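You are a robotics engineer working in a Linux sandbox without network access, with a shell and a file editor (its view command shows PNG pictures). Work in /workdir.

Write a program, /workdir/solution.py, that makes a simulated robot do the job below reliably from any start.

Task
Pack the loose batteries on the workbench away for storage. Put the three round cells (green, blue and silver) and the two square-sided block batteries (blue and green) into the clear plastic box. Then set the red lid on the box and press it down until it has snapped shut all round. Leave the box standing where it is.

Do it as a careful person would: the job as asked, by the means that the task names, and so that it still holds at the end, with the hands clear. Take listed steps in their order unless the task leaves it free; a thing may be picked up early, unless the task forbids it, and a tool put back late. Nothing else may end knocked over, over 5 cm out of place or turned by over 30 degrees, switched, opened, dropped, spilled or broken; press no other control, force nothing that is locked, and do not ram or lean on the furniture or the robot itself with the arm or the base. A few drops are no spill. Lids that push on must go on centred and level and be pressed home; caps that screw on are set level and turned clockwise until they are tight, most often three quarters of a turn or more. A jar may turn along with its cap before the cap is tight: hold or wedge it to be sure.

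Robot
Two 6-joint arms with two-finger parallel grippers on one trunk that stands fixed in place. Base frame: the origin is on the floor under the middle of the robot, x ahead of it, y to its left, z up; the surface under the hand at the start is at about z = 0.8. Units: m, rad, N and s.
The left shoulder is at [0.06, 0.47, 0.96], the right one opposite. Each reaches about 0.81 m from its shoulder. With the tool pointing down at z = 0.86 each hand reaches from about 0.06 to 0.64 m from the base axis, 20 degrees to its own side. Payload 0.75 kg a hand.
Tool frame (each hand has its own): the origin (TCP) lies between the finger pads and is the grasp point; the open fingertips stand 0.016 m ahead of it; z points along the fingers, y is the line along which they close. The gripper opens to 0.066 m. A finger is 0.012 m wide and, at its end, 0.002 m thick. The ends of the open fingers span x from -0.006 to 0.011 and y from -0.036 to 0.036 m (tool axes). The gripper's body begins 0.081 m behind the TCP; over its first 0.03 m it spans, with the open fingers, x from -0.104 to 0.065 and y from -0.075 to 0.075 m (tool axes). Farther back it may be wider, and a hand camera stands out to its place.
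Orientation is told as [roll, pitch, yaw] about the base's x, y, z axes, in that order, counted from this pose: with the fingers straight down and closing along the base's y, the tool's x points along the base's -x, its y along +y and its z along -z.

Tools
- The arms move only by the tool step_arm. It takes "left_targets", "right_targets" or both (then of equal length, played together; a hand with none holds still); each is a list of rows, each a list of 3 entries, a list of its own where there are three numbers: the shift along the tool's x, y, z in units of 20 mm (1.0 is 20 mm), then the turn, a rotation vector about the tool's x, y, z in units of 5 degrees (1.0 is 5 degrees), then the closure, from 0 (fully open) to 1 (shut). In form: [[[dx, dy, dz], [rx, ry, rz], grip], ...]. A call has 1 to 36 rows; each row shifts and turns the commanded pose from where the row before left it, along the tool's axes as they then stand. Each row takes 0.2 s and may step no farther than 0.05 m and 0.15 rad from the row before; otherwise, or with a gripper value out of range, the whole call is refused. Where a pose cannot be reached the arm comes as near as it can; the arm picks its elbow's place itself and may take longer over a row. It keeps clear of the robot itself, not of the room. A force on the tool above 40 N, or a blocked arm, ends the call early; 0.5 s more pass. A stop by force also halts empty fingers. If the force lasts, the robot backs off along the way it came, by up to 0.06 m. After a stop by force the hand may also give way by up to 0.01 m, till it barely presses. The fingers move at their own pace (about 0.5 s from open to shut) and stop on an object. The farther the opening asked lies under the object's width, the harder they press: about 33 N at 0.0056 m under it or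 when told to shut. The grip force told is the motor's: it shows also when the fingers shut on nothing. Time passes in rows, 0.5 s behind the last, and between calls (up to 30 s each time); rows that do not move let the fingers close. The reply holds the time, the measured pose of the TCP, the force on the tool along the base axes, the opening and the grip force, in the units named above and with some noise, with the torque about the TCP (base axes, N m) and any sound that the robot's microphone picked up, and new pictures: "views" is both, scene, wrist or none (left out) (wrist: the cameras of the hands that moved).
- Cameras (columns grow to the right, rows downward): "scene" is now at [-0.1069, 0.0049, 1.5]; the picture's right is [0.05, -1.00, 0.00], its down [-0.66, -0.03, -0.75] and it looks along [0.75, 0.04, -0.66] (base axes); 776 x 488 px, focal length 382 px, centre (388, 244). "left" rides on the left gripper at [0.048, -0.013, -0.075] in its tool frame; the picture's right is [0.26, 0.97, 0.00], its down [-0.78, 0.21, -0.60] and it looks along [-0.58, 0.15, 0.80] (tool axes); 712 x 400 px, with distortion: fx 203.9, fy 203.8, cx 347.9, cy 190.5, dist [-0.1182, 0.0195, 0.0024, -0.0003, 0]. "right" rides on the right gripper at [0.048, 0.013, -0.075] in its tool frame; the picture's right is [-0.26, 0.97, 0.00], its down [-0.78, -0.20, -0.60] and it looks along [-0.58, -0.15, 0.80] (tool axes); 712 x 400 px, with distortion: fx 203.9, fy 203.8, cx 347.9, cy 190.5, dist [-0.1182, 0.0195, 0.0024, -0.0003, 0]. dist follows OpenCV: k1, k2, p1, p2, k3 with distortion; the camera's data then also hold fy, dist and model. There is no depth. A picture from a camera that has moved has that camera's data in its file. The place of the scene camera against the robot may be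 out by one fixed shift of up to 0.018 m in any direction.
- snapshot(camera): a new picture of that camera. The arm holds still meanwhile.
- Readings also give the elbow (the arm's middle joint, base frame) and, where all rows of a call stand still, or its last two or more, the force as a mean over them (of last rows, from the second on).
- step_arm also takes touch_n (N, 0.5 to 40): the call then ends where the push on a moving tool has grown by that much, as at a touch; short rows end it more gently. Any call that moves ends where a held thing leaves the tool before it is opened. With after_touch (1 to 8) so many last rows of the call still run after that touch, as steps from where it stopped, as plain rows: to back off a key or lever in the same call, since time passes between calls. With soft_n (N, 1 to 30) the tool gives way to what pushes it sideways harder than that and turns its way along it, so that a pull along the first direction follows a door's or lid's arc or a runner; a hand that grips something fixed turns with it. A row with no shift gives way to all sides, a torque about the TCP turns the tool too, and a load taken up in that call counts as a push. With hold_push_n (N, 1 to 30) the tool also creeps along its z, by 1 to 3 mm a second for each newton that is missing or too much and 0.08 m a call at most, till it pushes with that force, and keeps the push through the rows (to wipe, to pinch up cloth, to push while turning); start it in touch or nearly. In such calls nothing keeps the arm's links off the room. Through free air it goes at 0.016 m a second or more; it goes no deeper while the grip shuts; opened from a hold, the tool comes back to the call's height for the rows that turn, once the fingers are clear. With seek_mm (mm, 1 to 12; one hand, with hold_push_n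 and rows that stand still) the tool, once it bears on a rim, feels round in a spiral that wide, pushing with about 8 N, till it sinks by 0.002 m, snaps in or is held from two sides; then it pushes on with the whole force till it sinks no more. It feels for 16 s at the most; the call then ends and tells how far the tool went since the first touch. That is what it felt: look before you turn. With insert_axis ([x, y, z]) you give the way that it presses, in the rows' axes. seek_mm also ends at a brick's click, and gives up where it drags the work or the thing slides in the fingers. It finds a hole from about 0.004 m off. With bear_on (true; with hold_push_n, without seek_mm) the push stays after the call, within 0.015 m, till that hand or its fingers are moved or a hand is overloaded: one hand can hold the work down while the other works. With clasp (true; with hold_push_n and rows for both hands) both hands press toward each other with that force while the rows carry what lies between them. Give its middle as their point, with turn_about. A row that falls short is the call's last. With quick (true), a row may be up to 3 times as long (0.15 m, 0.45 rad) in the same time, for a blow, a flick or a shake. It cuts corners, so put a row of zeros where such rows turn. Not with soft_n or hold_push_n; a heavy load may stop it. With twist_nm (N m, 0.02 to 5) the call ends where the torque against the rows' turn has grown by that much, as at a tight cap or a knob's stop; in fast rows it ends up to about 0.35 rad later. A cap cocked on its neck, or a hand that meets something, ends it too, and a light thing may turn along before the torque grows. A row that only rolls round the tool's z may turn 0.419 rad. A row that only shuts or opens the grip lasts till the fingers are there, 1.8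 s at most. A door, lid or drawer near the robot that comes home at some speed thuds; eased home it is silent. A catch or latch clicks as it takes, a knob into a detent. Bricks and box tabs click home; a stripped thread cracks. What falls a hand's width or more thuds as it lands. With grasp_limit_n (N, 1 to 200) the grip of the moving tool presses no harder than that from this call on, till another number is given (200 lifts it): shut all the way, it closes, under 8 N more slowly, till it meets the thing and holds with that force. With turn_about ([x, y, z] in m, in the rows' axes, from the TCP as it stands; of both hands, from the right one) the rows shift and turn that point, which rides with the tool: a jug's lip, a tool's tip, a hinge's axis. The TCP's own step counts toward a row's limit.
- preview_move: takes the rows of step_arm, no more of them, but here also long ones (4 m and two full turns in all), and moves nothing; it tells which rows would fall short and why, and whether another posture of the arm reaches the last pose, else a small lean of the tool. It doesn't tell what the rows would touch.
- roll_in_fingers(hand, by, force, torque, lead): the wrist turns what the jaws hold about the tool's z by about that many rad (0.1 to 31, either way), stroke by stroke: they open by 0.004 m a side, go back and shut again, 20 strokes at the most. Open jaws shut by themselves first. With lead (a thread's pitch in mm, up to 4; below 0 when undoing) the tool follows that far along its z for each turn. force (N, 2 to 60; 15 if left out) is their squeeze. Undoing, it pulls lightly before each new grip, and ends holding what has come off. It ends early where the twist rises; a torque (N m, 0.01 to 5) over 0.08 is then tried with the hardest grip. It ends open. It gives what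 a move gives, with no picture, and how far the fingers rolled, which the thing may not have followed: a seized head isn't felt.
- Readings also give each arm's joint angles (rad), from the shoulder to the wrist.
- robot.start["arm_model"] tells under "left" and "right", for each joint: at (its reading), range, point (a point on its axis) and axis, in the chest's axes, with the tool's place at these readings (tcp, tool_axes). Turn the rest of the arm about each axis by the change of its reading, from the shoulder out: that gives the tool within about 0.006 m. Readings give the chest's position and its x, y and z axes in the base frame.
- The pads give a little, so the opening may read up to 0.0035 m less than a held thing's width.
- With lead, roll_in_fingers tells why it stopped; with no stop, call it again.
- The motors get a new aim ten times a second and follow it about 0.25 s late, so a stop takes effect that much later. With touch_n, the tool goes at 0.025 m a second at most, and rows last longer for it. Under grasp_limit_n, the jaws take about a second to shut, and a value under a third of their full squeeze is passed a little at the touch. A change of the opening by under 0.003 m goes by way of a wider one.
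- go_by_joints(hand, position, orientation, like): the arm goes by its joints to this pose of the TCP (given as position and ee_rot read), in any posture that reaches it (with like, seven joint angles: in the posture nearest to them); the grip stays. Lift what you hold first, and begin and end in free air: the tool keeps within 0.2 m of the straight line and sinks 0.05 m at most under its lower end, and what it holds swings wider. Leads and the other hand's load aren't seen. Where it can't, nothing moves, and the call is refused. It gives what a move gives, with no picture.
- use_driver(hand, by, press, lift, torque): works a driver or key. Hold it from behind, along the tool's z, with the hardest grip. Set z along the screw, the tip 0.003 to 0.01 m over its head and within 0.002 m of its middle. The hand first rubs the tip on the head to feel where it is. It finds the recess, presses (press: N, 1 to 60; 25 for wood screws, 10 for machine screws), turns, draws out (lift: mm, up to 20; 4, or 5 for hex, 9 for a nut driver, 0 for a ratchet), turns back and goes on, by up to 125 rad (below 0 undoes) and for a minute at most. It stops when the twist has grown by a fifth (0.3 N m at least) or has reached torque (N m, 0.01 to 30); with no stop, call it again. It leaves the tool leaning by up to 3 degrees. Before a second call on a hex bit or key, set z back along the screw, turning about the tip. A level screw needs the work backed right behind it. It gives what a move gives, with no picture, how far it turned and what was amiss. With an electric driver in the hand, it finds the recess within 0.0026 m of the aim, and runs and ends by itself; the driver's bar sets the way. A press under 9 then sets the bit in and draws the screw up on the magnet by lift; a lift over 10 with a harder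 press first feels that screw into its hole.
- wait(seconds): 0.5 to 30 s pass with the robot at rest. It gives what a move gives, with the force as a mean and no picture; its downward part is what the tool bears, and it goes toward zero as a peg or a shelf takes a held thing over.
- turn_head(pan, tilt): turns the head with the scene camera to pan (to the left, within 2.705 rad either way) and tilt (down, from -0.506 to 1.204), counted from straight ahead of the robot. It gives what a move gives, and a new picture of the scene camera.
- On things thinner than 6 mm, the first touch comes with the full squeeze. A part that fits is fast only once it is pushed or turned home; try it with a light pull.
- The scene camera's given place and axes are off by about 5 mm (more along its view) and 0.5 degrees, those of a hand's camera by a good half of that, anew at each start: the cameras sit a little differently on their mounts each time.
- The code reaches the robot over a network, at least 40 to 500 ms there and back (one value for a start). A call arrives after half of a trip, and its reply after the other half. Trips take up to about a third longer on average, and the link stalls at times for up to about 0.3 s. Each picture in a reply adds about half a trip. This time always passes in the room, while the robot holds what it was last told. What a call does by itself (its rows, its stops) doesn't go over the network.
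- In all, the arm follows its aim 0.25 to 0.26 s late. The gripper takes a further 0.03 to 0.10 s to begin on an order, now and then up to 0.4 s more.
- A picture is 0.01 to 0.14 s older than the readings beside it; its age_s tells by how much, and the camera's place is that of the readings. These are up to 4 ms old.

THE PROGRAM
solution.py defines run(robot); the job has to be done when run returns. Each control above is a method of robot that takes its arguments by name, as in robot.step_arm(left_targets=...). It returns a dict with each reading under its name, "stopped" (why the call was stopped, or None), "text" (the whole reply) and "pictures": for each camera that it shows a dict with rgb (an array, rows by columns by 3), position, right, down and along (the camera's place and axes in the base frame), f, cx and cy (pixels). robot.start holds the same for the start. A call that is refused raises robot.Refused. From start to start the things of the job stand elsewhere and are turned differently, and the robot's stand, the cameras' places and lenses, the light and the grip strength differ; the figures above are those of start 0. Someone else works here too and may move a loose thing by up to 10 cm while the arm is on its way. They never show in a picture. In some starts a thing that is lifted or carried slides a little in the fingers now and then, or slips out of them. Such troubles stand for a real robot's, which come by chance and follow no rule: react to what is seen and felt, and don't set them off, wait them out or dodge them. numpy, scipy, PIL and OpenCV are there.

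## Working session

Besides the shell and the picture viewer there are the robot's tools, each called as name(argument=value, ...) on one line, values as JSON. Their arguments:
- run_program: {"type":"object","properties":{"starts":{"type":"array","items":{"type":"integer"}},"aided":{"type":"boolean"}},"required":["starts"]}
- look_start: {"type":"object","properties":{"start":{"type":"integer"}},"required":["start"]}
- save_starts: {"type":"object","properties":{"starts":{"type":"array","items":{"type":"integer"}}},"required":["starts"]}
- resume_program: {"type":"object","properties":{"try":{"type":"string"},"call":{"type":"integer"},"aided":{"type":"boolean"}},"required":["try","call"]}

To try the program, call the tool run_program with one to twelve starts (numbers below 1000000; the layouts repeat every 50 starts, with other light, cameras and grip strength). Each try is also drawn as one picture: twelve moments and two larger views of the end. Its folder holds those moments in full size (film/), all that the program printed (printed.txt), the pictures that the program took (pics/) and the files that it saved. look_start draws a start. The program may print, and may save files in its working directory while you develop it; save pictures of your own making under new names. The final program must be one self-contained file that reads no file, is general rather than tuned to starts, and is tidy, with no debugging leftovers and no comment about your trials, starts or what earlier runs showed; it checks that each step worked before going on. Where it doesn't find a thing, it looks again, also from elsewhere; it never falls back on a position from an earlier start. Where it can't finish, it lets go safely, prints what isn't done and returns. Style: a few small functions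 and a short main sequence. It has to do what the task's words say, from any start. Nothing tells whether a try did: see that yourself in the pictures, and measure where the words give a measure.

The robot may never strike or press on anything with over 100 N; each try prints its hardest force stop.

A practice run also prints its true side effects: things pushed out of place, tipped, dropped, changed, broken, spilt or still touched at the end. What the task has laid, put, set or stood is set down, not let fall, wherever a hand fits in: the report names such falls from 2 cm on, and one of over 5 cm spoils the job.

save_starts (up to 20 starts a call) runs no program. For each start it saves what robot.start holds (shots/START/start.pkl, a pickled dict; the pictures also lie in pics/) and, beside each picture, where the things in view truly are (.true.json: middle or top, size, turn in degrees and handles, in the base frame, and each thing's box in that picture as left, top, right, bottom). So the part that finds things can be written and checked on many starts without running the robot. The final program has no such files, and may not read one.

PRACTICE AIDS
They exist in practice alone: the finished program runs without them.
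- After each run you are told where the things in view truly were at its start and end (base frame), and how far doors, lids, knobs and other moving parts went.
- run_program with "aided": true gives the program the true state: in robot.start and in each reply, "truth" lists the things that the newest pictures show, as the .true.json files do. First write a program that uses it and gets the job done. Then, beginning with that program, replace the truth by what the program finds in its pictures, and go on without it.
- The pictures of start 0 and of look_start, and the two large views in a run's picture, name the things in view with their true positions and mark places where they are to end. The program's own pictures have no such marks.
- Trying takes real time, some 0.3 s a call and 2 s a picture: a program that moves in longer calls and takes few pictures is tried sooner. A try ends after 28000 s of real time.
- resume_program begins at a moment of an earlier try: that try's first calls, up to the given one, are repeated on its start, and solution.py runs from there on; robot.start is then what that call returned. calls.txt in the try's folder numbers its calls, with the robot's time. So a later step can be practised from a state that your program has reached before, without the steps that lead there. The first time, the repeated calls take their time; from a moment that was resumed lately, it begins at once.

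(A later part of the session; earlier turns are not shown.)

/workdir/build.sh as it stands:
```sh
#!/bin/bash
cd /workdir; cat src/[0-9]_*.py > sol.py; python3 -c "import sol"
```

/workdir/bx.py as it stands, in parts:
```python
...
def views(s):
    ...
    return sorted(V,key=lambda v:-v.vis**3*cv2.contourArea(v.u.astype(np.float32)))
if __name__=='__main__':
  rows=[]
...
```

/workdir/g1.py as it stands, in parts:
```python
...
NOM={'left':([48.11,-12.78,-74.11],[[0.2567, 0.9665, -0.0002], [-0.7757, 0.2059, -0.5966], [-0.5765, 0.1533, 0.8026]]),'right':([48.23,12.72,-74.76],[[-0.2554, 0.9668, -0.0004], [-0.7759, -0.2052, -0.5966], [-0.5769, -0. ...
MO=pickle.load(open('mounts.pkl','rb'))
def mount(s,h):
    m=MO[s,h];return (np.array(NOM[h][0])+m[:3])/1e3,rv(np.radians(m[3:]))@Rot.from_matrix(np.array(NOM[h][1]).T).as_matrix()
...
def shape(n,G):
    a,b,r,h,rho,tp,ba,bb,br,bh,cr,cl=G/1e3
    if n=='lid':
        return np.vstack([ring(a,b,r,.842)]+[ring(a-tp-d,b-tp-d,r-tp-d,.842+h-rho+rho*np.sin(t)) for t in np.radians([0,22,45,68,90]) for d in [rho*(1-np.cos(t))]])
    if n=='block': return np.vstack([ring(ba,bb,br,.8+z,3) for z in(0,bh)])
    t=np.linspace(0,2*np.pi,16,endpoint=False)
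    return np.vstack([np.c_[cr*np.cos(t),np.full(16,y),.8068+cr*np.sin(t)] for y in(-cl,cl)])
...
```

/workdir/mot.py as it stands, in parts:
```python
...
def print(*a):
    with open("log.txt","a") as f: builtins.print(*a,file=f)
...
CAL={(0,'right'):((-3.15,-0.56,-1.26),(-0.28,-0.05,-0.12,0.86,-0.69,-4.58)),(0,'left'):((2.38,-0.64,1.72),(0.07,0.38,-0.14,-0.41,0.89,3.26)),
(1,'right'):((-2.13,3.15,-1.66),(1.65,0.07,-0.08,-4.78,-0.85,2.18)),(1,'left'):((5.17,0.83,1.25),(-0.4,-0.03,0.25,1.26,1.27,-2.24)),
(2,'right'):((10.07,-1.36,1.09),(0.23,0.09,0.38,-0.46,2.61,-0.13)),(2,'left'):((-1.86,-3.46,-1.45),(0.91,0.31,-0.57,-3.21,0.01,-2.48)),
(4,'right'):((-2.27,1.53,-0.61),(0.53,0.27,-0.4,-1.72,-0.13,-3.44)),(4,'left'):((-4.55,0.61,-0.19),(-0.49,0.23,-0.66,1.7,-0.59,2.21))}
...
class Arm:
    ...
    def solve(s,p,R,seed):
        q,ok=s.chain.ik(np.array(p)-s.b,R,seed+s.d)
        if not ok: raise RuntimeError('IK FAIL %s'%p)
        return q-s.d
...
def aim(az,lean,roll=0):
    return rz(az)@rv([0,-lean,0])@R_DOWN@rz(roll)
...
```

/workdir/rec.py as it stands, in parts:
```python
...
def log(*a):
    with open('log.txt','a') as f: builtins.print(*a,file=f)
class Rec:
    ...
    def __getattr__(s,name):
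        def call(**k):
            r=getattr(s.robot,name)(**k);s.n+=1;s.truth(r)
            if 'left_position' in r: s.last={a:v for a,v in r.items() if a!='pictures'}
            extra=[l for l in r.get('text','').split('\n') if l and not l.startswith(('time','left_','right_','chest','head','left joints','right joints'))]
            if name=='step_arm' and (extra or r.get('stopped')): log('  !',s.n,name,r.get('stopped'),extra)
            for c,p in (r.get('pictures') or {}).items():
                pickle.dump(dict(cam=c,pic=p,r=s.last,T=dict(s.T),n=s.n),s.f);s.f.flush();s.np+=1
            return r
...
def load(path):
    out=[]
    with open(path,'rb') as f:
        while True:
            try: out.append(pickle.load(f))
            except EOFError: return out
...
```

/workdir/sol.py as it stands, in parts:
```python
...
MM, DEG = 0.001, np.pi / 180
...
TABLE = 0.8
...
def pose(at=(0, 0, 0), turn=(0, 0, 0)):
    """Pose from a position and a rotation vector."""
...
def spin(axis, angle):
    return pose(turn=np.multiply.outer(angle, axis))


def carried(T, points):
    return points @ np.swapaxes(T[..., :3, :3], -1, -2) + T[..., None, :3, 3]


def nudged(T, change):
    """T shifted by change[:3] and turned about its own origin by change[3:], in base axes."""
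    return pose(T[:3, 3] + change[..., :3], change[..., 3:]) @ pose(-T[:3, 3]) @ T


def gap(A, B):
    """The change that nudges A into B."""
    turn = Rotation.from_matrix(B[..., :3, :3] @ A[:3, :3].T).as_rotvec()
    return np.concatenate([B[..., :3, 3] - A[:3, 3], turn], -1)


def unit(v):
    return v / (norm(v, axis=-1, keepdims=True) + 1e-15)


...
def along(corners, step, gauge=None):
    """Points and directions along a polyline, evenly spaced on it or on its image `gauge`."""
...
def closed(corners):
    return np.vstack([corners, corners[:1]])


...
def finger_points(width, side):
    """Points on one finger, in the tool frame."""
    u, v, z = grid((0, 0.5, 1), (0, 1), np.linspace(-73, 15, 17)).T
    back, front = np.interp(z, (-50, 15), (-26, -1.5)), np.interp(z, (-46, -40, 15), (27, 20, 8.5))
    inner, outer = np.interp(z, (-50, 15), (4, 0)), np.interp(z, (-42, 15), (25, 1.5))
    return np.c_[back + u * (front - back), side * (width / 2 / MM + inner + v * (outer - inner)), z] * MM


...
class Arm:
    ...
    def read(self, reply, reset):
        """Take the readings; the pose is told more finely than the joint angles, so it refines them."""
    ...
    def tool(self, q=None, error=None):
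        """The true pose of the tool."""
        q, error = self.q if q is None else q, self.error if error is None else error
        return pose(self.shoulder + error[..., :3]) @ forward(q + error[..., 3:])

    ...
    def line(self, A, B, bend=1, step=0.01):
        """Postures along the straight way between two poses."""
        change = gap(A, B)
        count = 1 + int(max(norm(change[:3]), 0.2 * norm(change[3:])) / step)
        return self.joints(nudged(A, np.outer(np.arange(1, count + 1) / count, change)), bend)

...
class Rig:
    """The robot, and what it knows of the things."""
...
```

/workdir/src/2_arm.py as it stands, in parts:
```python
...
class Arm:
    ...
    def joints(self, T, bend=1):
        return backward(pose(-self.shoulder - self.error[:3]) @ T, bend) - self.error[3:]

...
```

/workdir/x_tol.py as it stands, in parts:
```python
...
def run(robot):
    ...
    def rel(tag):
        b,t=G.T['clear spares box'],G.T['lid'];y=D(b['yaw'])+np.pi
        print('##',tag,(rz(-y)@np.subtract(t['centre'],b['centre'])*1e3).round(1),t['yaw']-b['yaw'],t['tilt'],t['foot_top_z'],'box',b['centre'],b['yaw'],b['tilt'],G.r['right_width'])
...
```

View /workdir/v/a.png

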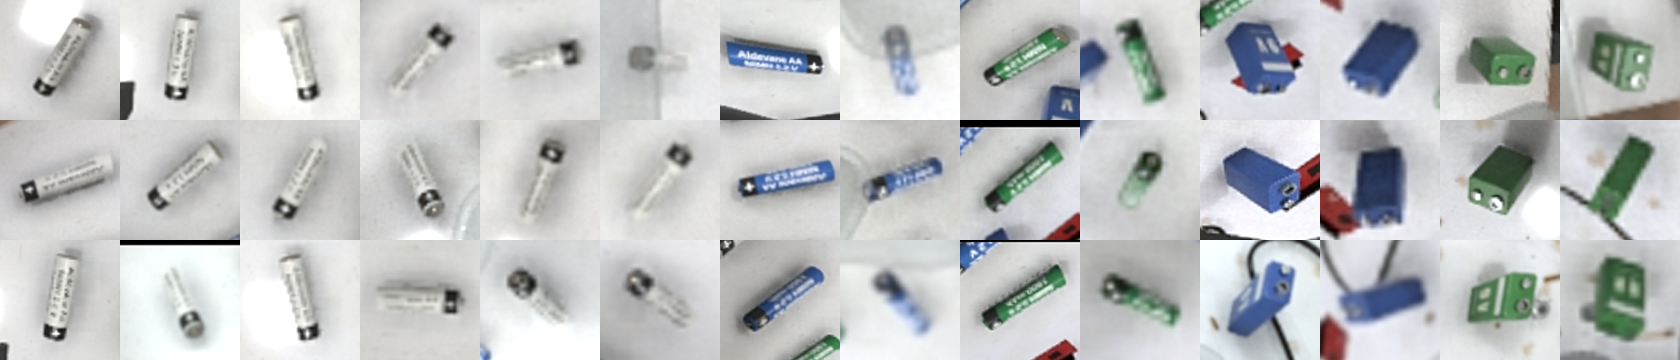

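```bash
cd /workdir && cat > src/3_things.py <<'E'
# ---------------------------------------------------------------- things

def outside(a, b):
    """Signed distance to the overlap of two bodies that cross at right angles."""
    return np.hypot(np.maximum(a, 0), np.maximum(b, 0)) + np.minimum(np.maximum(a, b), 0)


def turned(height, stance, step, full=180):
    """A stance at a height over the bench, turned about the vertical in steps of degrees."""
    return pose(Z * (TABLE + height)) @ spin(Z, np.arange(0, full, step) * DEG) @ stance


def silhouette(corners, eye, step=0.012):
    """Points and directions on the outline of a convex body, clockwise as seen from the eye."""
    rays = unit(corners - eye)
    ahead = unit(rays.mean(0))
    right = unit(np.cross(ahead, [0.3, 0.5, 0.1]))
    flat = np.c_[rays @ right, rays @ np.cross(ahead, right)] / (rays @ ahead)[:, None]
    order = cv2.convexHull(np.float32(flat * 1000), returnPoints=False)[:, 0]
    return along(closed(corners[order]), step, closed(rays[order]))


class Thing:
    """A rounded prism about its middle: half sizes a, b, corner radius r and half height h."""

    def __init__(self, colour):
        self.colour, self.name = colour, f"{colour} {type(self).__name__.lower()}"
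        self.a, self.b, self.r, self.h = np.array(self.size) * MM
        self.corners = np.vstack(self.rings())
        self.pose = None

    def ring(self, z, inset=0):
        return ring(self.a - inset, self.b - inset, self.r - inset, z)

    def rings(self):
        return self.ring(-self.h), self.ring(self.h)

    def parts(self):
        """The colours that it shows, each with the corners of that part."""
        return {self.colour: self.corners}

    def outline(self, eye):
        """Points and directions on its edges; the darker side lies to their right."""
        return silhouette(self.corners, eye)

    def beside(self, local):
        return outside(abs(local[..., 0]) - self.a + self.r, abs(local[..., 1]) - self.b + self.r) - self.r

    def distance(self, points):
        local = carried(inv(self.pose), points)
        return outside(self.beside(local), abs(local[..., 2]) - self.h)


class Cell(Thing):
    size, level = (6.8, 6.8, 6.79, 24.7), TABLE + 0.007

    def parts(self):
        band = self.ring(self.h - 0.01)
        return {self.colour: np.vstack([self.ring(-self.h), band]), "black": np.vstack([band, self.ring(self.h)])}

    def stances(self):
        return turned(self.r, spin(Y, np.pi / 2), 7.5, 360)


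class Block(Thing):
    size, level = (12.75, 8.3, 2.2, 21.85), TABLE + 0.02

    def stances(self):
        return np.vstack([turned(self.h, np.eye(4), 12), turned(self.b, spin(X, np.pi / 2), 12),
                          turned(self.a, spin(Y, np.pi / 2), 12)])


class Dish(Thing):
    size = 75, 75, 74.99, 21


class Lid(Thing):
    size, level = (84.4, 48.4, 29.1, 7.9), TABLE + 0.05

    def rings(self):
        return self.ring(-self.h), self.ring(self.h - 2.4 * MM), self.ring(self.h - 0.7 * MM, 0.5 * MM), self.ring(self.h, 2.2 * MM)

    def stances(self):
        return turned(0.042 + self.h, np.eye(4), 4)


class Box(Thing):
    size, level = (81.5, 45.5, 27, 29.8), TABLE + 0.057

    def rings(self):
        return self.ring(self.h), self.ring(self.h - 5 * MM), ring(0.07, 0.034, 0.0205, 3 * MM - self.h)

    def stances(self):
        return turned(self.h, np.eye(4), 3)

    def outline(self, eye):
        """The three edges of the rim and the edge of the floor; each lies a little differently on the far side."""
        edges = []
        for inset, r, far, near, sense in ((0, 27, 59.6, 54.4, -1), (1.8, 25, 57.2, 57.4, 1),
                                           (5, 22.3, 54.9, 57.1, -1), (11.5, 20.5, 7, 11.7, 1)):
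            points, ways = along(closed(ring(self.a - inset * MM, self.b - inset * MM, r * MM, -self.h)), 5 * MM)
            points[:, 2] += np.where(np.cross(points - eye, ways)[:, 2] > 0, far, near) * MM
            edges.append((points, sense * ways))
        return np.concatenate(edges, axis=1)


class Fingers:
    """The edges of the open fingers, which tell how a hand's camera sits on its mount."""

    colour = "black"

    def __init__(self, width):
        self.width, self.pose = width, np.eye(4)

    def outline(self, eye):
        bulge, radius = np.array([18.57, -50.31]), 8.7
        toward = eye[[0, 2]] / MM - bulge
        angles = np.r_[np.linspace(25, -25, 6) * DEG, np.arctan2(toward[1], toward[0]) + np.arccos(radius / norm(toward))]
        *arc, (x, z) = bulge + radius * np.c_[np.cos(angles), np.sin(angles)]
        lines = ([(8.7, 1.7, 13.6), (17.2, 19.8, -28.5)], [(-24.7, 6.3, -48), (-2.2, 0, 13.1)],
                 [(0.5, -0.2, 15.1), (6.4, -0.2, 15.1)], [(x, 13, z), (x, 22, z)], [(u, 25.2, v) for u, v in arc])
        return np.concatenate([along((np.array(line[::side]) * MM + Y * self.width / 2) * [1, side, 1], 3 * MM)
                               for side in (1, -1) for line in lines], axis=1)


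E
cat > src/4_sight.py <<'E'
# ---------------------------------------------------------------- sight

PIXEL = 1.5 * MM
ON_BENCH = np.array([0.02, 0.02, 1e-5, 1e-5, 1e-5, 0.3])


def ramp(value, zero, one):
    return np.clip((value - zero) / (one - zero), 0, 1)


def blur(image, sigma):
    return cv2.GaussianBlur(image, (0, 0), sigma)


def sample(image, uv):
    return cv2.remap(image, np.float32(uv), None, cv2.INTER_LINEAR)


def hues(rgb):
    """How far each pixel has each of the named colours, from 0 to 1."""
    high, low = rgb.max(-1), rgb.min(-1)
    lead = (rgb - np.maximum(np.roll(rgb, 1, -1), np.roll(rgb, 2, -1))) / (high[..., None] + 0.1)
    grey = ramp((high - low) / (high + 0.3), 0.2, 0.1)
    return {"red": ramp(lead[..., 0], 0.28, 0.45), "green": ramp(lead[..., 1], 0.04, 0.16),
            "blue": ramp(lead[..., 2], 0.05, 0.17), "black": ramp(high, 0.7, 0.45) * grey,
            "pale": ramp(low, 0.4, 0.55) * grey}


def textures(rgb, seen):
    """The hues of a top view, with "silver" for pale print and "clear" for the faint shade of plastic."""
    maps = {name: hue * seen for name, hue in hues(rgb).items()}
    pale = cv2.erode(maps["pale"], np.ones((3, 3)))
    light = np.log(rgb.mean(-1) + 0.01)
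    fine, broad = (light - blur(light * pale, s / PIXEL) / (blur(pale, s / PIXEL) + 1e-4) for s in (2 * MM, 6 * MM))
    maps["silver"] = ramp(blur(abs(fine) * pale, 1), 0.005, 0.035) * maps["pale"]
    maps["clear"] = -0.5 * np.tanh(broad / 0.015) * pale
    return maps


class Head:
    """The head camera. `error` holds how far it sits from where it is told to be."""

    spread = np.r_[np.full(3, 0.01), np.full(3, 0.6 * DEG)]
    name = "scene"

    def __init__(self, picture):
        axes = np.c_[picture["right"], picture["down"], picture["along"]]
        self.told = pose(picture["position"], Rotation.from_matrix(axes).as_rotvec())
        self.error = np.zeros(6)


class View:
    """A picture of the head or of a hand, scaled so that the bench is white."""

    def __init__(self, eye, picture):
        self.eye, self.q = eye, getattr(eye, "q", None)
        self.focal, self.centre = [picture["f"], picture.get("fy", picture["f"])], [picture["cx"], picture["cy"]]
        self.lens = picture.get("dist", np.zeros(5))
        self.rgb = np.float32(picture["rgb"])
        self.free = np.pad(np.ones(np.subtract(self.rgb.shape[:2], 8), np.float32), 4)
        if self.q is not None:
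            self.free[-45:] = 0
            for side, (low, high) in itertools.product((1, -1), ((-0.052, 0.02), (-0.063, -0.039))):
                finger = finger_points(eye.width, side)
                self.hide(carried(eye.tool(), finger[(finger[:, 2] > low) & (finger[:, 2] < high)]))
        bench, seen = self.top_view(np.array([0.42, 0, TABLE]), 0.25)
        bench = bench[seen > 0.5] if seen.mean() > 0.05 else self.rgb.reshape(-1, 3)
        self.rgb /= np.median(bench[bench.min(1) >= 0.75 * np.percentile(bench.min(1), 90)], axis=0)

    def camera(self, error=None):
        if self.q is None:
            return nudged(self.eye.told, self.eye.error if error is None else error)
        return self.eye.tool(self.q, error) @ self.eye.mount

    def pixels(self, points, frame=None):
        """Where points show; `frame` is the pose of their frame from the camera, if that is not the base."""
        x, y, z = np.moveaxis(carried(inv(self.camera()) if frame is None else frame, points), -1, 0)
        z = np.maximum(z, np.hypot(x, y) / 2.6 + 1e-9)
        x, y, (k1, k2, p1, p2, k3) = x / z, y / z, self.lens
        r = x * x + y * y
        gain = 1 + r * (k1 + r * (k2 + r * k3)) + 2 * (p1 * y + p2 * x)
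        return np.stack([x * gain + p2 * r, y * gain + p1 * r], -1) * self.focal + self.centre

    def hide(self, corners):
        """Disregard what a convex body covers."""
        polygon = [np.int32(self.pixels(silhouette(corners, self.camera()[:3, 3], 0.02)[0]).round())]
        cv2.fillPoly(self.free, polygon, 0)
        cv2.polylines(self.free, polygon, True, 0, 7)

    def top_view(self, middle, reach):
        """The picture laid on a level plane round a point (rows along y, columns along x), and its visible part."""
        steps = np.arange(-round(reach / PIXEL), round(reach / PIXEL) + 1) * PIXEL
        uv = self.pixels(middle + np.stack(np.meshgrid(steps, steps, 0), -1)[:, :, 0])
        return sample(self.rgb, uv), sample(self.free, uv)

    def trace(self, thing, frame):
        """Points on a thing's outline, their pixels, and the directions toward the lighter side."""
        points, ways = thing.outline(inv(frame)[:3, 3])
        uv = self.pixels(points, frame)
        normals = unit(self.pixels(points + 1e-5 * ways, frame) - uv)[:, ::-1] * [1, -1]
        seen = isinstance(thing, Fingers) | (sample(self.free, uv[None])[0] > 0.9)
        return points[seen], uv[seen], normals[seen]

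    def edges(self, thing, frame, reach):
        """The traced outline, how far off (in pixels) each point's edge is, and whether that looks like the thing's."""
        points, uv, normals = self.trace(thing, frame)
        if not len(points):
            return points, normals, np.zeros(0), np.zeros(0, bool)
        steps = np.arange(-reach - 3, reach + 3.1, 0.5)
        strips = sample(self.rgb, uv[:, None] + normals[:, None] * steps[:, None])
        hue = hues(strips)
        coloured = thing.colour in ("red", "green", "blue")
        light = -hue[thing.colour] if coloured and reach > 3 else strips.min(-1) if coloured else strips.mean(-1)
        slope = 2 * gaussian_filter1d(light, 1.4, order=1, mode="nearest")
        i, k = np.arange(len(uv)), 6 + np.argmax((slope * np.exp(-0.5 * (steps / reach) ** 2))[:, 6:-6], axis=1)
        before, peak, after = slope[i, k - 1], slope[i, k], slope[i, k + 1]
        good = (peak >= before) & (peak >= after)
        if thing.colour == "clear":
            good &= (peak > 0.008) & (peak < 0.14) & (hue["pale"][i, k - 6] > 0.5) & (hue["pale"][i, k + 6] > 0.5)
        elif coloured:
            inner = sum(hue[colour][i, k - 4] for colour in thing.parts())
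            good &= (peak > 0.035) & (inner > 0.5) & ((reach > 3) | (strips[i, k + 5].min(-1) > 0.42))
        else:
            good &= peak > 0.045
        return points, normals, steps[k] + 0.25 * (after - before) / np.maximum(2 * peak - before - after, 1e-3), good

    def support(self, thing):
        """How many points of a thing's outline lie on an edge, and how many are in sight."""
        _, _, offsets, good = self.edges(thing, inv(self.camera()) @ thing.pose, 2)
        return np.array([(good & (abs(offsets) < 1.2)).sum(), len(good)])


def stencil(corners, eye, middle, half):
    """Filter for a top view that answers to a body's shadow from the eye."""
    flat = eye + (corners - eye) * ((middle[2] - eye[2]) / (corners[:, 2] - eye[2]))[:, None] - middle
    mask = np.zeros((2 * half + 1, 2 * half + 1), np.float32)
    cv2.fillConvexPoly(mask, cv2.convexHull(np.int32(16 * (flat[:, :2] / PIXEL + half))), 1, shift=4)
    band = blur(mask, 1) - blur(mask, 4)
    return band / (band.clip(0).sum() + 1e-6)


def match(view, thing, near, reach):
    """Score and pose of the best likeness of a thing within reach of a point."""
    eye, stances = view.camera()[:3, 3], thing.stances()
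    half = int((norm(thing.corners, axis=1).max() + 1.5 * thing.h + 0.012) / PIXEL)
    for reach in (reach, 0.012):
        middle, span = np.r_[near[:2], thing.level], round(reach / PIXEL)
        maps = textures(*view.top_view(middle, (span + half) * PIXEL))
        poses = pose(middle * [1, 1, 0]) @ stances
        scores = np.array([np.mean([cv2.matchTemplate(maps[colour], stencil(carried(T, corners), eye, middle, half), cv2.TM_CCORR).clip(1e-3) ** 0.5
                                    for colour, corners in thing.parts().items()], axis=0) ** 2 for T in poses])
        scores *= norm(np.indices(scores.shape[1:]) - span, axis=0) <= span
        k, row, column = np.unravel_index(scores.argmax(), scores.shape)
        found = pose(np.array([column - span, row - span, 0]) * PIXEL) @ poses[k]
        near = found[:3, 3]
    return scores.max(), found


def best_step(terms, drift, spread, reach):
    """Robust least squares step that brings outlines onto their edges, held back by a prior."""
    J, offsets = (np.concatenate(part) for part in zip(*terms))
    step, scale = np.zeros(len(drift)), max(0.5, reach / 4)
    for width in (2 * scale, scale, scale):
        weights = 1 / (width ** 2 + (offsets - J @ step) ** 2)
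        step = np.linalg.solve(J.T @ (J * weights[:, None]) + np.diag(spread ** -2), J.T @ (weights * offsets) - drift / spread ** 2)
    return step


def edge_terms(view, thing, frame, variants, reach):
    """How the outline moves across its edges with each small variant of the frame, and how far it has to."""
    points, normals, offsets, good = view.edges(thing, frame, reach)
    moves = view.pixels(points[good], variants) - view.pixels(points[good], frame)
    return (moves * normals[good]).sum(-1).T / 1e-6, offsets[good]


def fit(views, things, eyes=(), spread=ON_BENCH, reaches=(5, 3, 2, 2)):
    """Adjust the poses of things, and the errors of the given eyes, to the edges in the views."""
    spreads = [spread] * len(things) + [eye.spread for eye in eyes]
    ends = np.cumsum([len(s) for s in spreads])
    slots = {unknown: slice(end - len(s), end) for unknown, s, end in zip([*things, *eyes], spreads, ends)}
    drift = np.concatenate([np.zeros(6 * len(things)), *(eye.error for eye in eyes)])
    for reach in reaches:
        terms = []
        for view in views:
            back = inv(view.camera())
            backs = inv(view.camera(view.eye.error + 1e-6 * np.eye(len(view.eye.error))))
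            for thing in things:
                variants = np.vstack([back @ nudged(thing.pose, 1e-6 * np.eye(6)), backs @ thing.pose])
                moves, offsets = edge_terms(view, thing, back @ thing.pose, variants, reach)
                J = np.zeros((len(offsets), len(drift)))
                J[:, slots[thing]] = moves[:, :6]
                if view.eye in eyes:
                    J[:, slots[view.eye]] = moves[:, 6:]
                terms.append((J, offsets))
        step = best_step(terms, drift, np.concatenate(spreads), reach)
        drift += step
        for thing in things:
            thing.pose = nudged(thing.pose, step[slots[thing]])
        for eye in eyes:
            eye.error = drift[slots[eye]].copy()


def fit_mount(arm, views):
    """Find how the hand's camera sits from where it sees the open fingers."""
    fingers, drift = Fingers(arm.width), np.zeros(6)
    for reach in (22, 15, 10, 6, 4, 3, 2, 2):
        variants = inv(nudged(arm.mount, 1e-6 * np.eye(6)))
        terms = [edge_terms(view, fingers, inv(arm.mount), variants, reach) for view in views]
        step = best_step(terms, drift, np.repeat([1.2 * MM, 0.15 * DEG], 3), reach)
        drift += step
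        arm.mount = nudged(arm.mount, step)


def guess_errors(arm, views, things):
    """Search for a rough calibration that lays the coloured things on their colours."""
    random = np.random.default_rng(0)
    errors = random.normal(size=(1500, 9)) * (arm.spread + np.repeat([6 * MM, 0], [2, 7]))
    colours = [hues(view.rgb) for view in views]
    for width in (10, 8, 6, 5, 4, 3):
        scores = np.zeros(len(errors))
        for view, hue in zip(views, colours):
            backs = inv(view.camera(errors))
            for thing in things:
                points, _, normals = (part[::3] for part in view.trace(thing, inv(view.camera()) @ thing.pose))
                if len(points):
                    uv, image = view.pixels(points, backs @ thing.pose), blur(hue[thing.colour], width)
                    scores += (sample(image, uv - width * normals) - sample(image, uv + width * normals)).sum(1) / len(points) ** 0.5
        best = errors[np.argsort(scores)[-60:]]
        arm.error = best.mean(0)
        errors = random.multivariate_normal(arm.error, 1.3 * np.cov(best.T), 600)


E
cat > off.py <<'E'
from sol import *
import sol,sys,glob,time
from rec import load
np.set_printoptions(precision=2,suppress=True,linewidth=200)
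class Fake:
    def __init__(s,r): s.start=r
def true_of(T,rig):
    bl=sorted([t for k,t in T.items() if 'block' in k],key=lambda t:-t['centre'][1])
    return dict(zip([rig.lid,rig.box,*rig.batteries],[T['lid'],T['clear spares box'],T['silver rechargeable cell'],T['blue rechargeable cell'],T['green rechargeable cell'],*bl]))
def yaw(t):
    v=t.pose[:3,2] if isinstance(t,Cell) else t.pose[:3,0]
    return np.degrees(np.arctan2(v[1],v[0]))+(90 if isinstance(t,Cell) else 0)
def err(t,tr): return np.r_[(t.pose[:3,3]-tr['centre'])*1e3,(yaw(t)-tr['yaw']+90)%180-90].round(1)
def view_of(rig,l):
    for a in rig.arms: a.read(l['r'],True)
    if l['cam']=='scene' and getattr(rig,'head',None) is None: rig.head=Head(l['pic'])
    return View(rig.head if l['cam']=='scene' else getattr(rig,l['cam']),l['pic'])
def draw(v,things,k=2):
    im=cv2.resize(np.clip(v.rgb[...,::-1]*200*(.6+.4*v.free[...,None]),0,255).astype(np.uint8),None,fx=k,fy=k,interpolation=cv2.INTER_CUBIC)
    for t in things:
        if t.pose is None: continue
        F=inv(v.eye.mount) if isinstance(t,Fingers) else inv(v.camera())@t.pose;P,n,o,g=v.edges(t,F,2)
        for u,gg in zip(v.pixels(P,F),g&(abs(o)<1.2)): cv2.circle(im,tuple(np.round((u+.5)*k-.5).astype(int)),1,(0,255,255) if gg else (255,0,255),-1)
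    return im
E
cat > t2.py <<'E'
from off import *
for f in sorted(glob.glob('runs/01[67]*/log.pkl')):
    L=load(f);rig=Rig(Fake(L[0]['r']));v=view_of(rig,L[0]);TR=true_of(L[0]['T'],rig);t0=time.time();out=[]
    for t in TR:
        s,t.pose=match(v,t,np.array([.38,0]) if t in(rig.lid,rig.box) else rig.box.pose[:3,3],.3)
        fit([v],[t]);e=err(t,TR[t])
        if t is rig.lid: e0=e*[1,1,0,1]
        out.append('%.2f %s %d/%d'%(s,(e-e0).round().astype(int),*v.support(t)))
    print(f[14:16],' | '.join(out),'%.1fs'%(time.time()-t0))
E
./build.sh; python3 t2.py
```

```text
0/ 0.67 [0 0 0 0] 22/44 | 0.46 [-3  2  0  0] 207/344 | 0.58 [-5  6  0  3] 6/12 | 0.51 [-4  4  0  2] 9/12 | 0.53 [-3  4  0  4] 9/11 | 0.74 [-1  4 -2 -3] 7/11 | 0.77 [-2  1 -2  0] 12/12 1.8s
1/ 0.59 [0 0 0 0] 31/50 | 0.65 [ 1 -2  0  0] 236/344 | 0.58 [-5  1  0 17] 4/13 | 0.62 [ 1 -2  0  0] 9/12 | 0.54 [ 0 -1  0  0] 10/12 | 0.82 [ 0 -3 -2  1] 11/12 | 0.77 [  0  -5  -2 -21] 7/12 1.8s
11 0.62 [0 0 0 0] 23/49 | 0.58 [-1 -2  0  0] 242/344 | 0.54 [-1  3  0  2] 8/13 | 0.51 [-2 -3  0  2] 8/12 | 0.54 [-1 -2  0  0] 10/12 | 0.85 [ 0 -3 -2  2] 7/12 | 0.81 [ 0 -2 -2  0] 8/12 1.8s
12 0.59 [0 0 0 0] 24/45 | 0.51 [ 0 -1  0  0] 190/344 | 0.52 [-2  0  0  6] 8/12 | 0.50 [-2 -1  0  2] 10/12 | 0.48 [-6  0  0 16] 5/11 | 0.81 [59 -2 -2 10] 9/12 | 0.51 [-48   1 -16 -46] 4/12 1.7s
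13 0.68 [0 0 0 0] 23/44 | 0.64 [-2  1  0  1] 253/344 | 0.55 [-3  2  0  3] 7/13 | 0.59 [-2  2  0  1] 10/12 | 0.62 [-1  2  0  0] 10/12 | 0.86 [ 0  1 -2 -3] 9/12 | 0.90 [ 15  -6 -16  -5] 8/11 1.7s
14 0.63 [0 0 0 0] 26/47 | 0.47 [-1 -1  0  1] 209/344 | 0.64 [-3  3  0  2] 7/12 | 0.63 [-2  0  0  1] 11/12 | 0.58 [-2  1  0  1] 10/12 | 0.87 [ 46 -39  -2 -43] 12/12 | 0.58 [-48  38  -2  35] 6/12 1.8s
18 0.56 [0 0 0 0] 30/50 | 0.45 [-1 -2  0  0] 194/344 | 0.53 [-1 -4  0  2] 10/13 | 0.54 [-2 -2  0 -1] 10/12 | 0.50 [-2 -2  0 -1] 9/12 | 0.77 [-2 -1 -2 -4] 11/12 | 0.79 [-2  0 -2  2] 11/12 1.9s
2/ 0.65 [0 0 0 0] 28/45 | 0.61 [2 0 0 0] 206/344 | 0.58 [1 5 0 2] 5/12 | 0.57 [3 2 0 1] 8/12 | 0.53 [2 0 0 1] 7/11 | 0.78 [ 13   2 -11 -67] 8/12 | 0.79 [ 11   0 -11 -79] 10/11 1.9s
3/ 0.57 [0 0 0 0] 26/49 | 0.32 [-1 -3  0  0] 211/344 | 0.61 [-2 -4  0  2] 11/13 | 0.55 [-2 -4  0  0] 10/12 | 0.53 [-3 -4  0  0] 10/12 | 0.80 [-2 -4 -2  3] 11/13 | 0.74 [ -1  -3  -2 -12] 10/12 1.8s
4/ 0.54 [0 0 0 0] 25/46 | 0.66 [ 1 -2  0  1] 161/344 | 0.45 [-3  1  0 14] 5/12 | 0.48 [ 2 -2  0 -1] 9/12 | 0.47 [ 0 -6  0  4] 5/11 | 0.76 [-1 -3 -2 -2] 11/12 | 0.65 [ -3  -1  -2 -13] 8/12 1.8s
5/ 0.69 [0 0 0 0] 20/46 | 0.55 [-3  4  0  0] 209/344 | 0.59 [-6 10  0  5] 4/13 | 0.53 [-2  6  0  0] 8/12 | 0.57 [-1  6  0  0] 8/12 | 0.80 [ 0  4 -2 -3] 10/12 | 0.78 [  0   2  -2 -10] 10/12 1.9s
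6/ 0.66 [0 0 0 0] 26/45 | 0.59 [-2 -1  0  0] 242/344 | 0.62 [-6  4  0  7] 6/12 | 0.63 [-2  2  0  1] 10/12 | 0.65 [-3  2  0  1] 9/11 | 0.52 [-1  1 -2 -4] 7/12 | 0.85 [ 11   3 -11 -83] 9/11 1.9s
8/ 0.68 [0 0 0 0] 22/44 | 0.44 [-1  0  0  0] 208/344 | 0.61 [-3  4  0  2] 7/12 | 0.59 [-2  2  0  0] 8/12 | 0.55 [-4  1  0  8] 6/11 | 0.79 [-1  0 -2 -1] 10/12 | 0.67 [ 14  -5 -16 -42] 8/11 1.9s
```

```bash
cd /workdir && sed -i 's/def silhouette(corners, eye, step=0.012)/def silhouette(corners, eye, step=0.008)/' src/3_things.py && ./build.sh && cat > t3.py <<'E'
from off import *
from mot import CAL
import pickle
MO=pickle.load(open('mounts.pkl','rb'))
def calib(f):
    L=load(f);rig=Rig(Fake(L[0]['r']));v=view_of(rig,L[0]);TR=true_of(L[0]['T'],rig);t0=time.time();s=int(f.split('start')[1].split('/')[0])
    for t in TR:
        _,t.pose=match(v,t,np.array([.38,0]) if t in(rig.lid,rig.box) else rig.box.pose[:3,3],.3);fit([v],[t])
    marks=[rig.lid,*rig.batteries[1:]];V=[v];out=[]
    for a in rig.arms:
        W=[view_of(rig,l) for l in L if l['cam']==a.name][:7];m0=a.mount;fit_mount(a,W);g=gap(m0,a.mount)
        W=[view_of(rig,l) for l in L if l['cam']==a.name][:7]
        out.append((np.r_[g[:3]*1e3,np.degrees(g[3:])]-MO[s,a.name]).round(1))
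        guess_errors(a,W,marks);a.e0=a.error.copy();V+=W
    fit(V,marks,[rig.head,*rig.arms],reaches=(10,8,6,4));fit(V,marks[:3]+[rig.box],[rig.head,*rig.arms],reaches=(4,3,3,2,2,2))
    print(s,'mount',*out,'lid',err(rig.lid,TR[rig.lid]),'box',err(rig.box,TR[rig.box]),'sup',[[round(float(np.divide(*sum(w.support(t) for w in V if w.eye is a))),2) for t in(rig.lid,rig.box)] for a in rig.arms],'%.0fs'%(time.time()-t0))
    for a in rig.arms:
        if (s,a.name) not in CAL: continue
        b,d=CAL[s,a.name];e=np.r_[np.array(b)/1e3,np.radians(d)*[-a.side,1,1,-a.side,1,-a.side]];E=[]
        for t,T in [(t,pose(t.pose[:3,3])@aim(-a.side*.9,.3,r)) for t in(rig.box,rig.batteries[2] if a.side>0 else rig.lid) for r in(0,)]+([(t,pose(t.pose[:3,3]+Z*.02)@aim(az,1.3,1.57)@pose(-Z*.09)) for t,az in((rig.lid,1),(rig.lid,2.1),(rig.box,.2),(rig.box,1.8))] if a.side<0 else []):
            q=a.joints(T);E.append((gap(a.tool(q,e),T)[:3]*1e3-err(t,TR[t])[:3]*[1,1,0]).round(1))
        print('    ',a.name,*E,'guess',np.degrees(a.e0-a.error)[3:].round(1))
    return rig,V,L,TR
if __name__=='__main__':
  for f in sorted(glob.glob('runs/01[67]*/log.pkl')):
    rig,V,L,TR=calib(f)
    pickle.dump(dict(e=[(a.error,a.mount) for a in rig.arms],h=rig.head,p=[t.pose for t in rig.things]),open(f.replace('log.','cal.'),'wb'))
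    if 'start3/' in f: cv2.imwrite('v/a.png',np.vstack([np.hstack([draw(V[i],[*TR,Fingers(.066)])[:520,250:1150] for i in j]) for j in((3,7),(8,12))]))
E
python3 t3.py
```

```text
0 mount [-0.1  0.2 -0.1  0.1  0.1  0.1] [-0.1  0.2 -0.   0.1  0.1  0. ] lid [ 3.1  2.7 -0.1  0.4] box [ 2.2  2.1 -0.2  0.5] sup [[0.47, 0.58], [0.44, 0.45]] 5s
     left [ 0.5 -0.   0.2] [-0.4 -0.5  0.2] guess [ 0.3 -0.5  0.1 -0.  -0.   0.2]
     right [1.  0.4 0.5] [-1.5 -0.3 -0.5] [-1.6  0.2 -0.7] [-1.5 -0.3  0.3] [1.3 0.4 0.2] [0.5 0.5 0.6] guess [ 0.1  0.3 -0.2 -0.1 -0.2 -0.3]
1 mount [ 0.1  0.2 -0.4  0.1  0.   0.1] [ 0.  -0.1 -0.1 -0.1  0.  -0. ] lid [ 0.3 -0.7 -0.1  0.7] box [ 1.6  3.2 -0.2  0.4] sup [[0.27, 0.33], [0.48, 0.34]] 5s
     left [-2.9 -4.7 -0.2] [ 0.8 -1.4 -0.2] guess [-0.4 -0.2 -0.   0.   0.1  0.2]
     right [-3.1 -4.6 -0.4] [-1.1 -0.5 -0.2] [-0.7 -0.4  0.1] [-0.8 -0.8 -0.3] [-3.2 -4.7 -0.3] [-2.7 -4.4 -0.2] guess [-0.5  0.3  0.1  0.   0.   0.2]
11 mount [-0.1  0.1 -0.2  0.1  0.1  0. ] [-0.1 -0.2 -0.3  0.1  0.2 -0.1] lid [ 3.1 -2.  -0.1 -0.4] box [ 4.  -2.  -0.2  0.1] sup [[0.32, 0.46], [0.44, 0.12]] 5s
12 mount [-0.  -0.1 -0.1 -0.   0.  -0. ] [-0.1 -0.   0.   0.   0.  -0. ] lid [ 4.9  2.3 -0.1  0.2] box [ 3.8 12.3 -0.2  0.3] sup [[0.48, 0.39], [0.47, 0.28]] 5s
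13 mount [ 0.1  0.1 -0.   0.  -0.1  0. ] [-0.   0.1 -0.   0.   0.   0. ] lid [ 5.2  0.8 -0.1  0.7] box [17.6 -2.9 -0.2 -0.1] sup [[0.41, 0.14], [0.42, 0.11]] 6s
14 mount [ 0.  -0.2 -0.1 -0.1  0.  -0.1] [-0.  0. -0. -0. -0.  0.] lid [ 3.5 -1.5 -0.1  0.1] box [ 2.1 -2.4 -0.2  0.9] sup [[0.28, 0.46], [0.44, 0.38]] 5s
18 mount [ 0.   0.1 -0.   0.  -0.   0. ] [-0.1 -0.  -0.1 -0.   0.  -0. ] lid [ 8.8 -0.  -0.1  0.3] box [-9.3  7.9 -0.2 -0.4] sup [[0.35, 0.1], [0.42, 0.1]] 6s
2 mount [ 0.1  0.1 -0.3  0.1 -0.   0. ] [-0.   0.  -0.3 -0.   0.1  0. ] lid [-0.3  0.5 -0.1  0.1] box [ 4.9  3.2 -0.2 -0.6] sup [[0.43, 0.2], [0.48, 0.21]] 6s
     left [-6.4 -2.   1.3] [-0.4 -0.7  1.2] guess [-0.7  0.2  0.2 -0.2 -0.2 -0.4]
     right [-4.4 -2.2  0.9] [-0.8  0.  -0.4] [-1.6  0.  -1.4] [-1.1 -0.1 -0.3] [-4.7 -2.3 -0. ] [-4.9 -2.7  0.3] guess [-0.7  0.6 -0.4  0.1  0.1 -0.1]
3 mount [ 0.2 -0.  -0.1  0.  -0.1 -0. ] [-0.1  0.1 -0.  -0.   0.   0.1] lid [ 2.2  0.2 -0.1  0.1] box [ 2.8 -5.1 -0.2  0.2] sup [[0.43, 0.19], [0.39, 0.14]] 6s
4 mount [ 0.1  0.2 -0.   0.  -0.1  0.1] [-0.1 -0.1  0.  -0.1  0.1 -0. ] lid [ 5.3 -3.1 -0.1 -0.5] box [-10.4  -2.9  -0.2   0.8] sup [[0.43, 0.11], [0.48, 0.07]] 5s
     left [16.2 -0.9  1. ] [-2.8  0.1  0.7] guess [-1.5  0.4  0.2 -0.2  0.1 -1.5]
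     right [17.8  0.2  1.2] [-0.9 -0.2  0.2] [-1.9 -0.1 -0.6] [-1.8 -1.1  0.2] [17.4  0.9  0.2] [16.9 -0.6  0.8] guess [ 0.8  0.5 -0.   0.1  0.2  0.6]
5 mount [-0.  -0.1 -0.1 -0.1  0.  -0. ] [-0.1 -0.   0.1 -0.   0.  -0. ] lid [11.   5.  -0.1  1.4] box [ 8.3  4.7 -0.2  0.6] sup [[0.39, 0.39], [0.42, 0.37]] 5s
6 mount [-0.  -0.2 -0.1 -0.1  0.  -0.1] [-0. -0. -0. -0.  0. -0.] lid [ 4.2  0.  -0.1  0. ] box [ 2.5 16.3 -0.2 -0.3] sup [[0.42, 0.3], [0.54, 0.26]] 5s
8 mount [-0.1  0.1  0.1  0.   0.   0.1] [-0.1 -0.1 -0.2 -0.1  0.1 -0. ] lid [ 5.   0.3 -0.1  0.2] box [-5.3  0.6 -0.2  0.3] sup [[0.45, 0.15], [0.45, 0.15]] 5s
```

View /workdir/v/a.png

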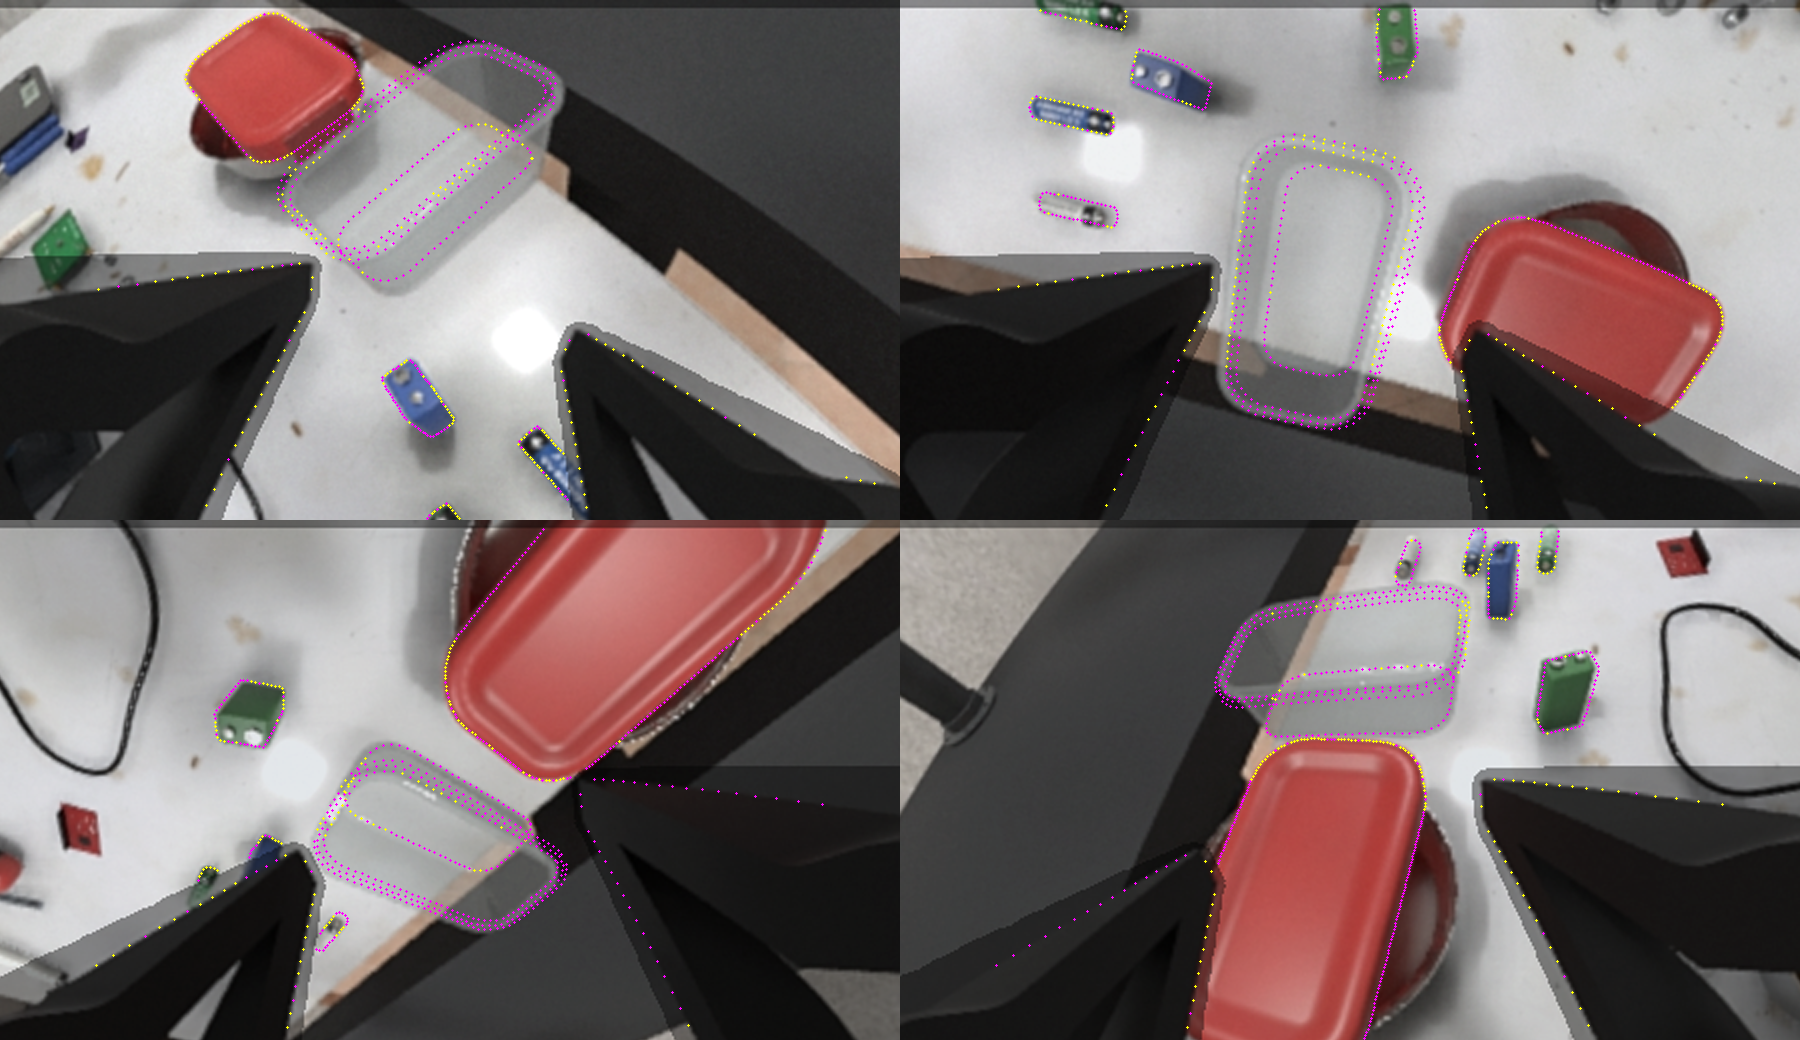

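```bash
cd /workdir && python3 - <<'E'
s=open('src/4_sight.py').read()
a=s.index('def match(');b=s.index('def best_step')
s=s[:a]+'''def likeness(view, thing, poses, middle, span):
    """Scores of the poses when shifted by up to `span` pixels of the top view, and how much is in sight there."""
    half = int((norm(thing.corners, axis=1).max() + 1.5 * thing.h + 0.012) / PIXEL)
    rgb, seen = view.top_view(middle, (span + half) * PIXEL)
    maps, eye, parts = textures(rgb, seen), view.camera()[:3, 3], thing.parts()
    scores = [[cv2.matchTemplate(maps[colour], stencil(carried(T, corners), eye, middle, half), cv2.TM_CCORR)
               for T in poses] for colour, corners in parts.items()]
    return np.prod(np.clip(scores, 0, 1), axis=0) ** (1 / len(parts)), blur(seen, 5)[half:-half, half:-half]


def match(views, thing, near, reach):
    """Score and pose of the best likeness of a thing within reach of a point."""
    for span in (round(reach / PIXEL), 6):
        poses = pose([*near[:2], 0]) @ thing.stances()
        scores, seen = map(sum, zip(*(likeness(view, thing, poses, np.r_[near[:2], thing.level], span) for view in views)))
        scores *= (norm(np.indices(seen.shape) - span, axis=0) <= span) / np.maximum(seen, 1)
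        k, row, column = np.unravel_index(scores.argmax(), scores.shape)
        found = pose(np.array([column - span, row - span, 0]) * PIXEL) @ poses[k]
        near = found[:3, 3]
    return scores.max(), found


'''+s[b:]
open('src/4_sight.py','w').write(s)
s=open('t3.py').read()
s=s.replace("match(v,t","match([v],t").replace("reaches=(10,8,6,4));","reaches=(10,8,6,4,3,2));rig.box.pose=match([v],rig.box,rig.box.pose[:3,3],.04)[1];fit([v],[rig.box]);").replace("reaches=(4,3,3,2,2,2)","reaches=(3,2,2,2,2,2)")
open('t3.py','w').write(s)
E
./build.sh; python3 t3.py | sed 's/mount.*lid/lid/'
```

```text
0 lid [ 3.   2.5 -0.1  0.4] box [ 2.1  2.  -0.2  0.5] sup [[0.48, 0.58], [0.45, 0.45]] 6s
     left [ 0.5 -0.1  0.2] [-0.3 -0.4  0.2] guess [ 0.2 -0.4  0.1 -0.1 -0.   0.1]
     right [1.1 0.4 0.5] [-1.4 -0.3 -0.5] [-1.6  0.3 -0.7] [-1.5 -0.2  0.2] [1.4 0.4 0.2] [0.6 0.5 0.5] guess [ 0.1  0.3 -0.2 -0.1 -0.2 -0.3]
1 lid [ 1.1 -1.2 -0.1  0.3] box [ 0.5 -1.7 -0.2  0. ] sup [[0.27, 0.5], [0.47, 0.49]] 6s
     left [ 0.3 -0.3 -0.3] [ 0.8 -1.5 -0.4] guess [ 0.  -0.2 -0.   0.   0.1  0.2]
     right [ 0.1  0.1 -0.4] [-1.2 -0.4 -0.1] [-1.5 -0.1  0. ] [-1.5 -0.7 -0.2] [-0.1  0.5 -0.2] [-0.3  0.  -0.3] guess [-0.2  0.3 -0.1  0.   0.1  0.2]
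11 lid [ 3.  -2.1 -0.1 -0.4] box [ 4.  -2.1 -0.2  0.1] sup [[0.32, 0.46], [0.43, 0.12]] 6s
12 lid [ 4.3  2.2 -0.1  0.1] box [ 3.9  2.1 -0.2  0.1] sup [[0.47, 0.54], [0.48, 0.44]] 6s
13 lid [ 5.4  1.2 -0.1  0.4] box [ 4.3  1.2 -0.2  0.6] sup [[0.43, 0.6], [0.39, 0.49]] 6s
14 lid [ 3.3 -1.2 -0.1  0.2] box [ 1.9 -2.1 -0.2  0.9] sup [[0.31, 0.46], [0.43, 0.38]] 6s
18 lid [ 5.9  0.4 -0.1  0.4] box [ 4.9 -0.1 -0.2  0.4] sup [[0.41, 0.47], [0.43, 0.44]] 6s
2 lid [-1.5 -0.8 -0.1 -0.2] box [-0.8 -0.4 -0.2 -0.7] sup [[0.46, 0.54], [0.49, 0.5]] 6s
     left [-0.4  0.3  1.4] [ 0.1 -1.1  1.4] guess [-0.2  0.   0.2 -0.1 -0.2 -0.2]
     right [1.  0.2 1.1] [-1.  -0.  -0.2] [-2.3  0.1 -1.5] [-1.6 -0.3 -0.2] [ 0.7  0.5 -0. ] [ 0.1 -0.5  0.3] guess [-0.5  0.7 -0.4  0.   0.2  0. ]
3 lid [ 1.6  0.8 -0.1  0.2] box [ 1.3  0.7 -0.2  0.3] sup [[0.43, 0.45], [0.37, 0.43]] 6s
4 lid [ 6.7 -2.9 -0.1 -0.4] box [ 7.6 -3.3 -0.2  0.2] sup [[0.44, 0.53], [0.47, 0.45]] 6s
     left [-0.6  0.   1.1] [-2.6  0.1  0.9] guess [-1.6  0.3  0.1 -0.1  0.1 -1.5]
     right [1.  0.8 1.6] [-1.4 -0.1  0.1] [-2.9  0.  -1.2] [-2.7 -1.3 -0.2] [0.2 1.7 0.4] [-0.3 -0.3  0.7] guess [ 0.8  0.8 -0.2  0.1  0.2  0.8]
5 lid [10.6  5.1 -0.1  1.4] box [ 7.8  4.7 -0.2  0.6] sup [[0.38, 0.38], [0.4, 0.36]] 6s
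6 lid [ 4.1  0.1 -0.1 -0. ] box [ 4.9 -0.1 -0.2 -0.5] sup [[0.4, 0.55], [0.52, 0.42]] 6s
8 lid [ 4.4  1.7 -0.1  0.4] box [ 3.9  1.8 -0.2  0.1] sup [[0.42, 0.5], [0.46, 0.38]] 5s
```

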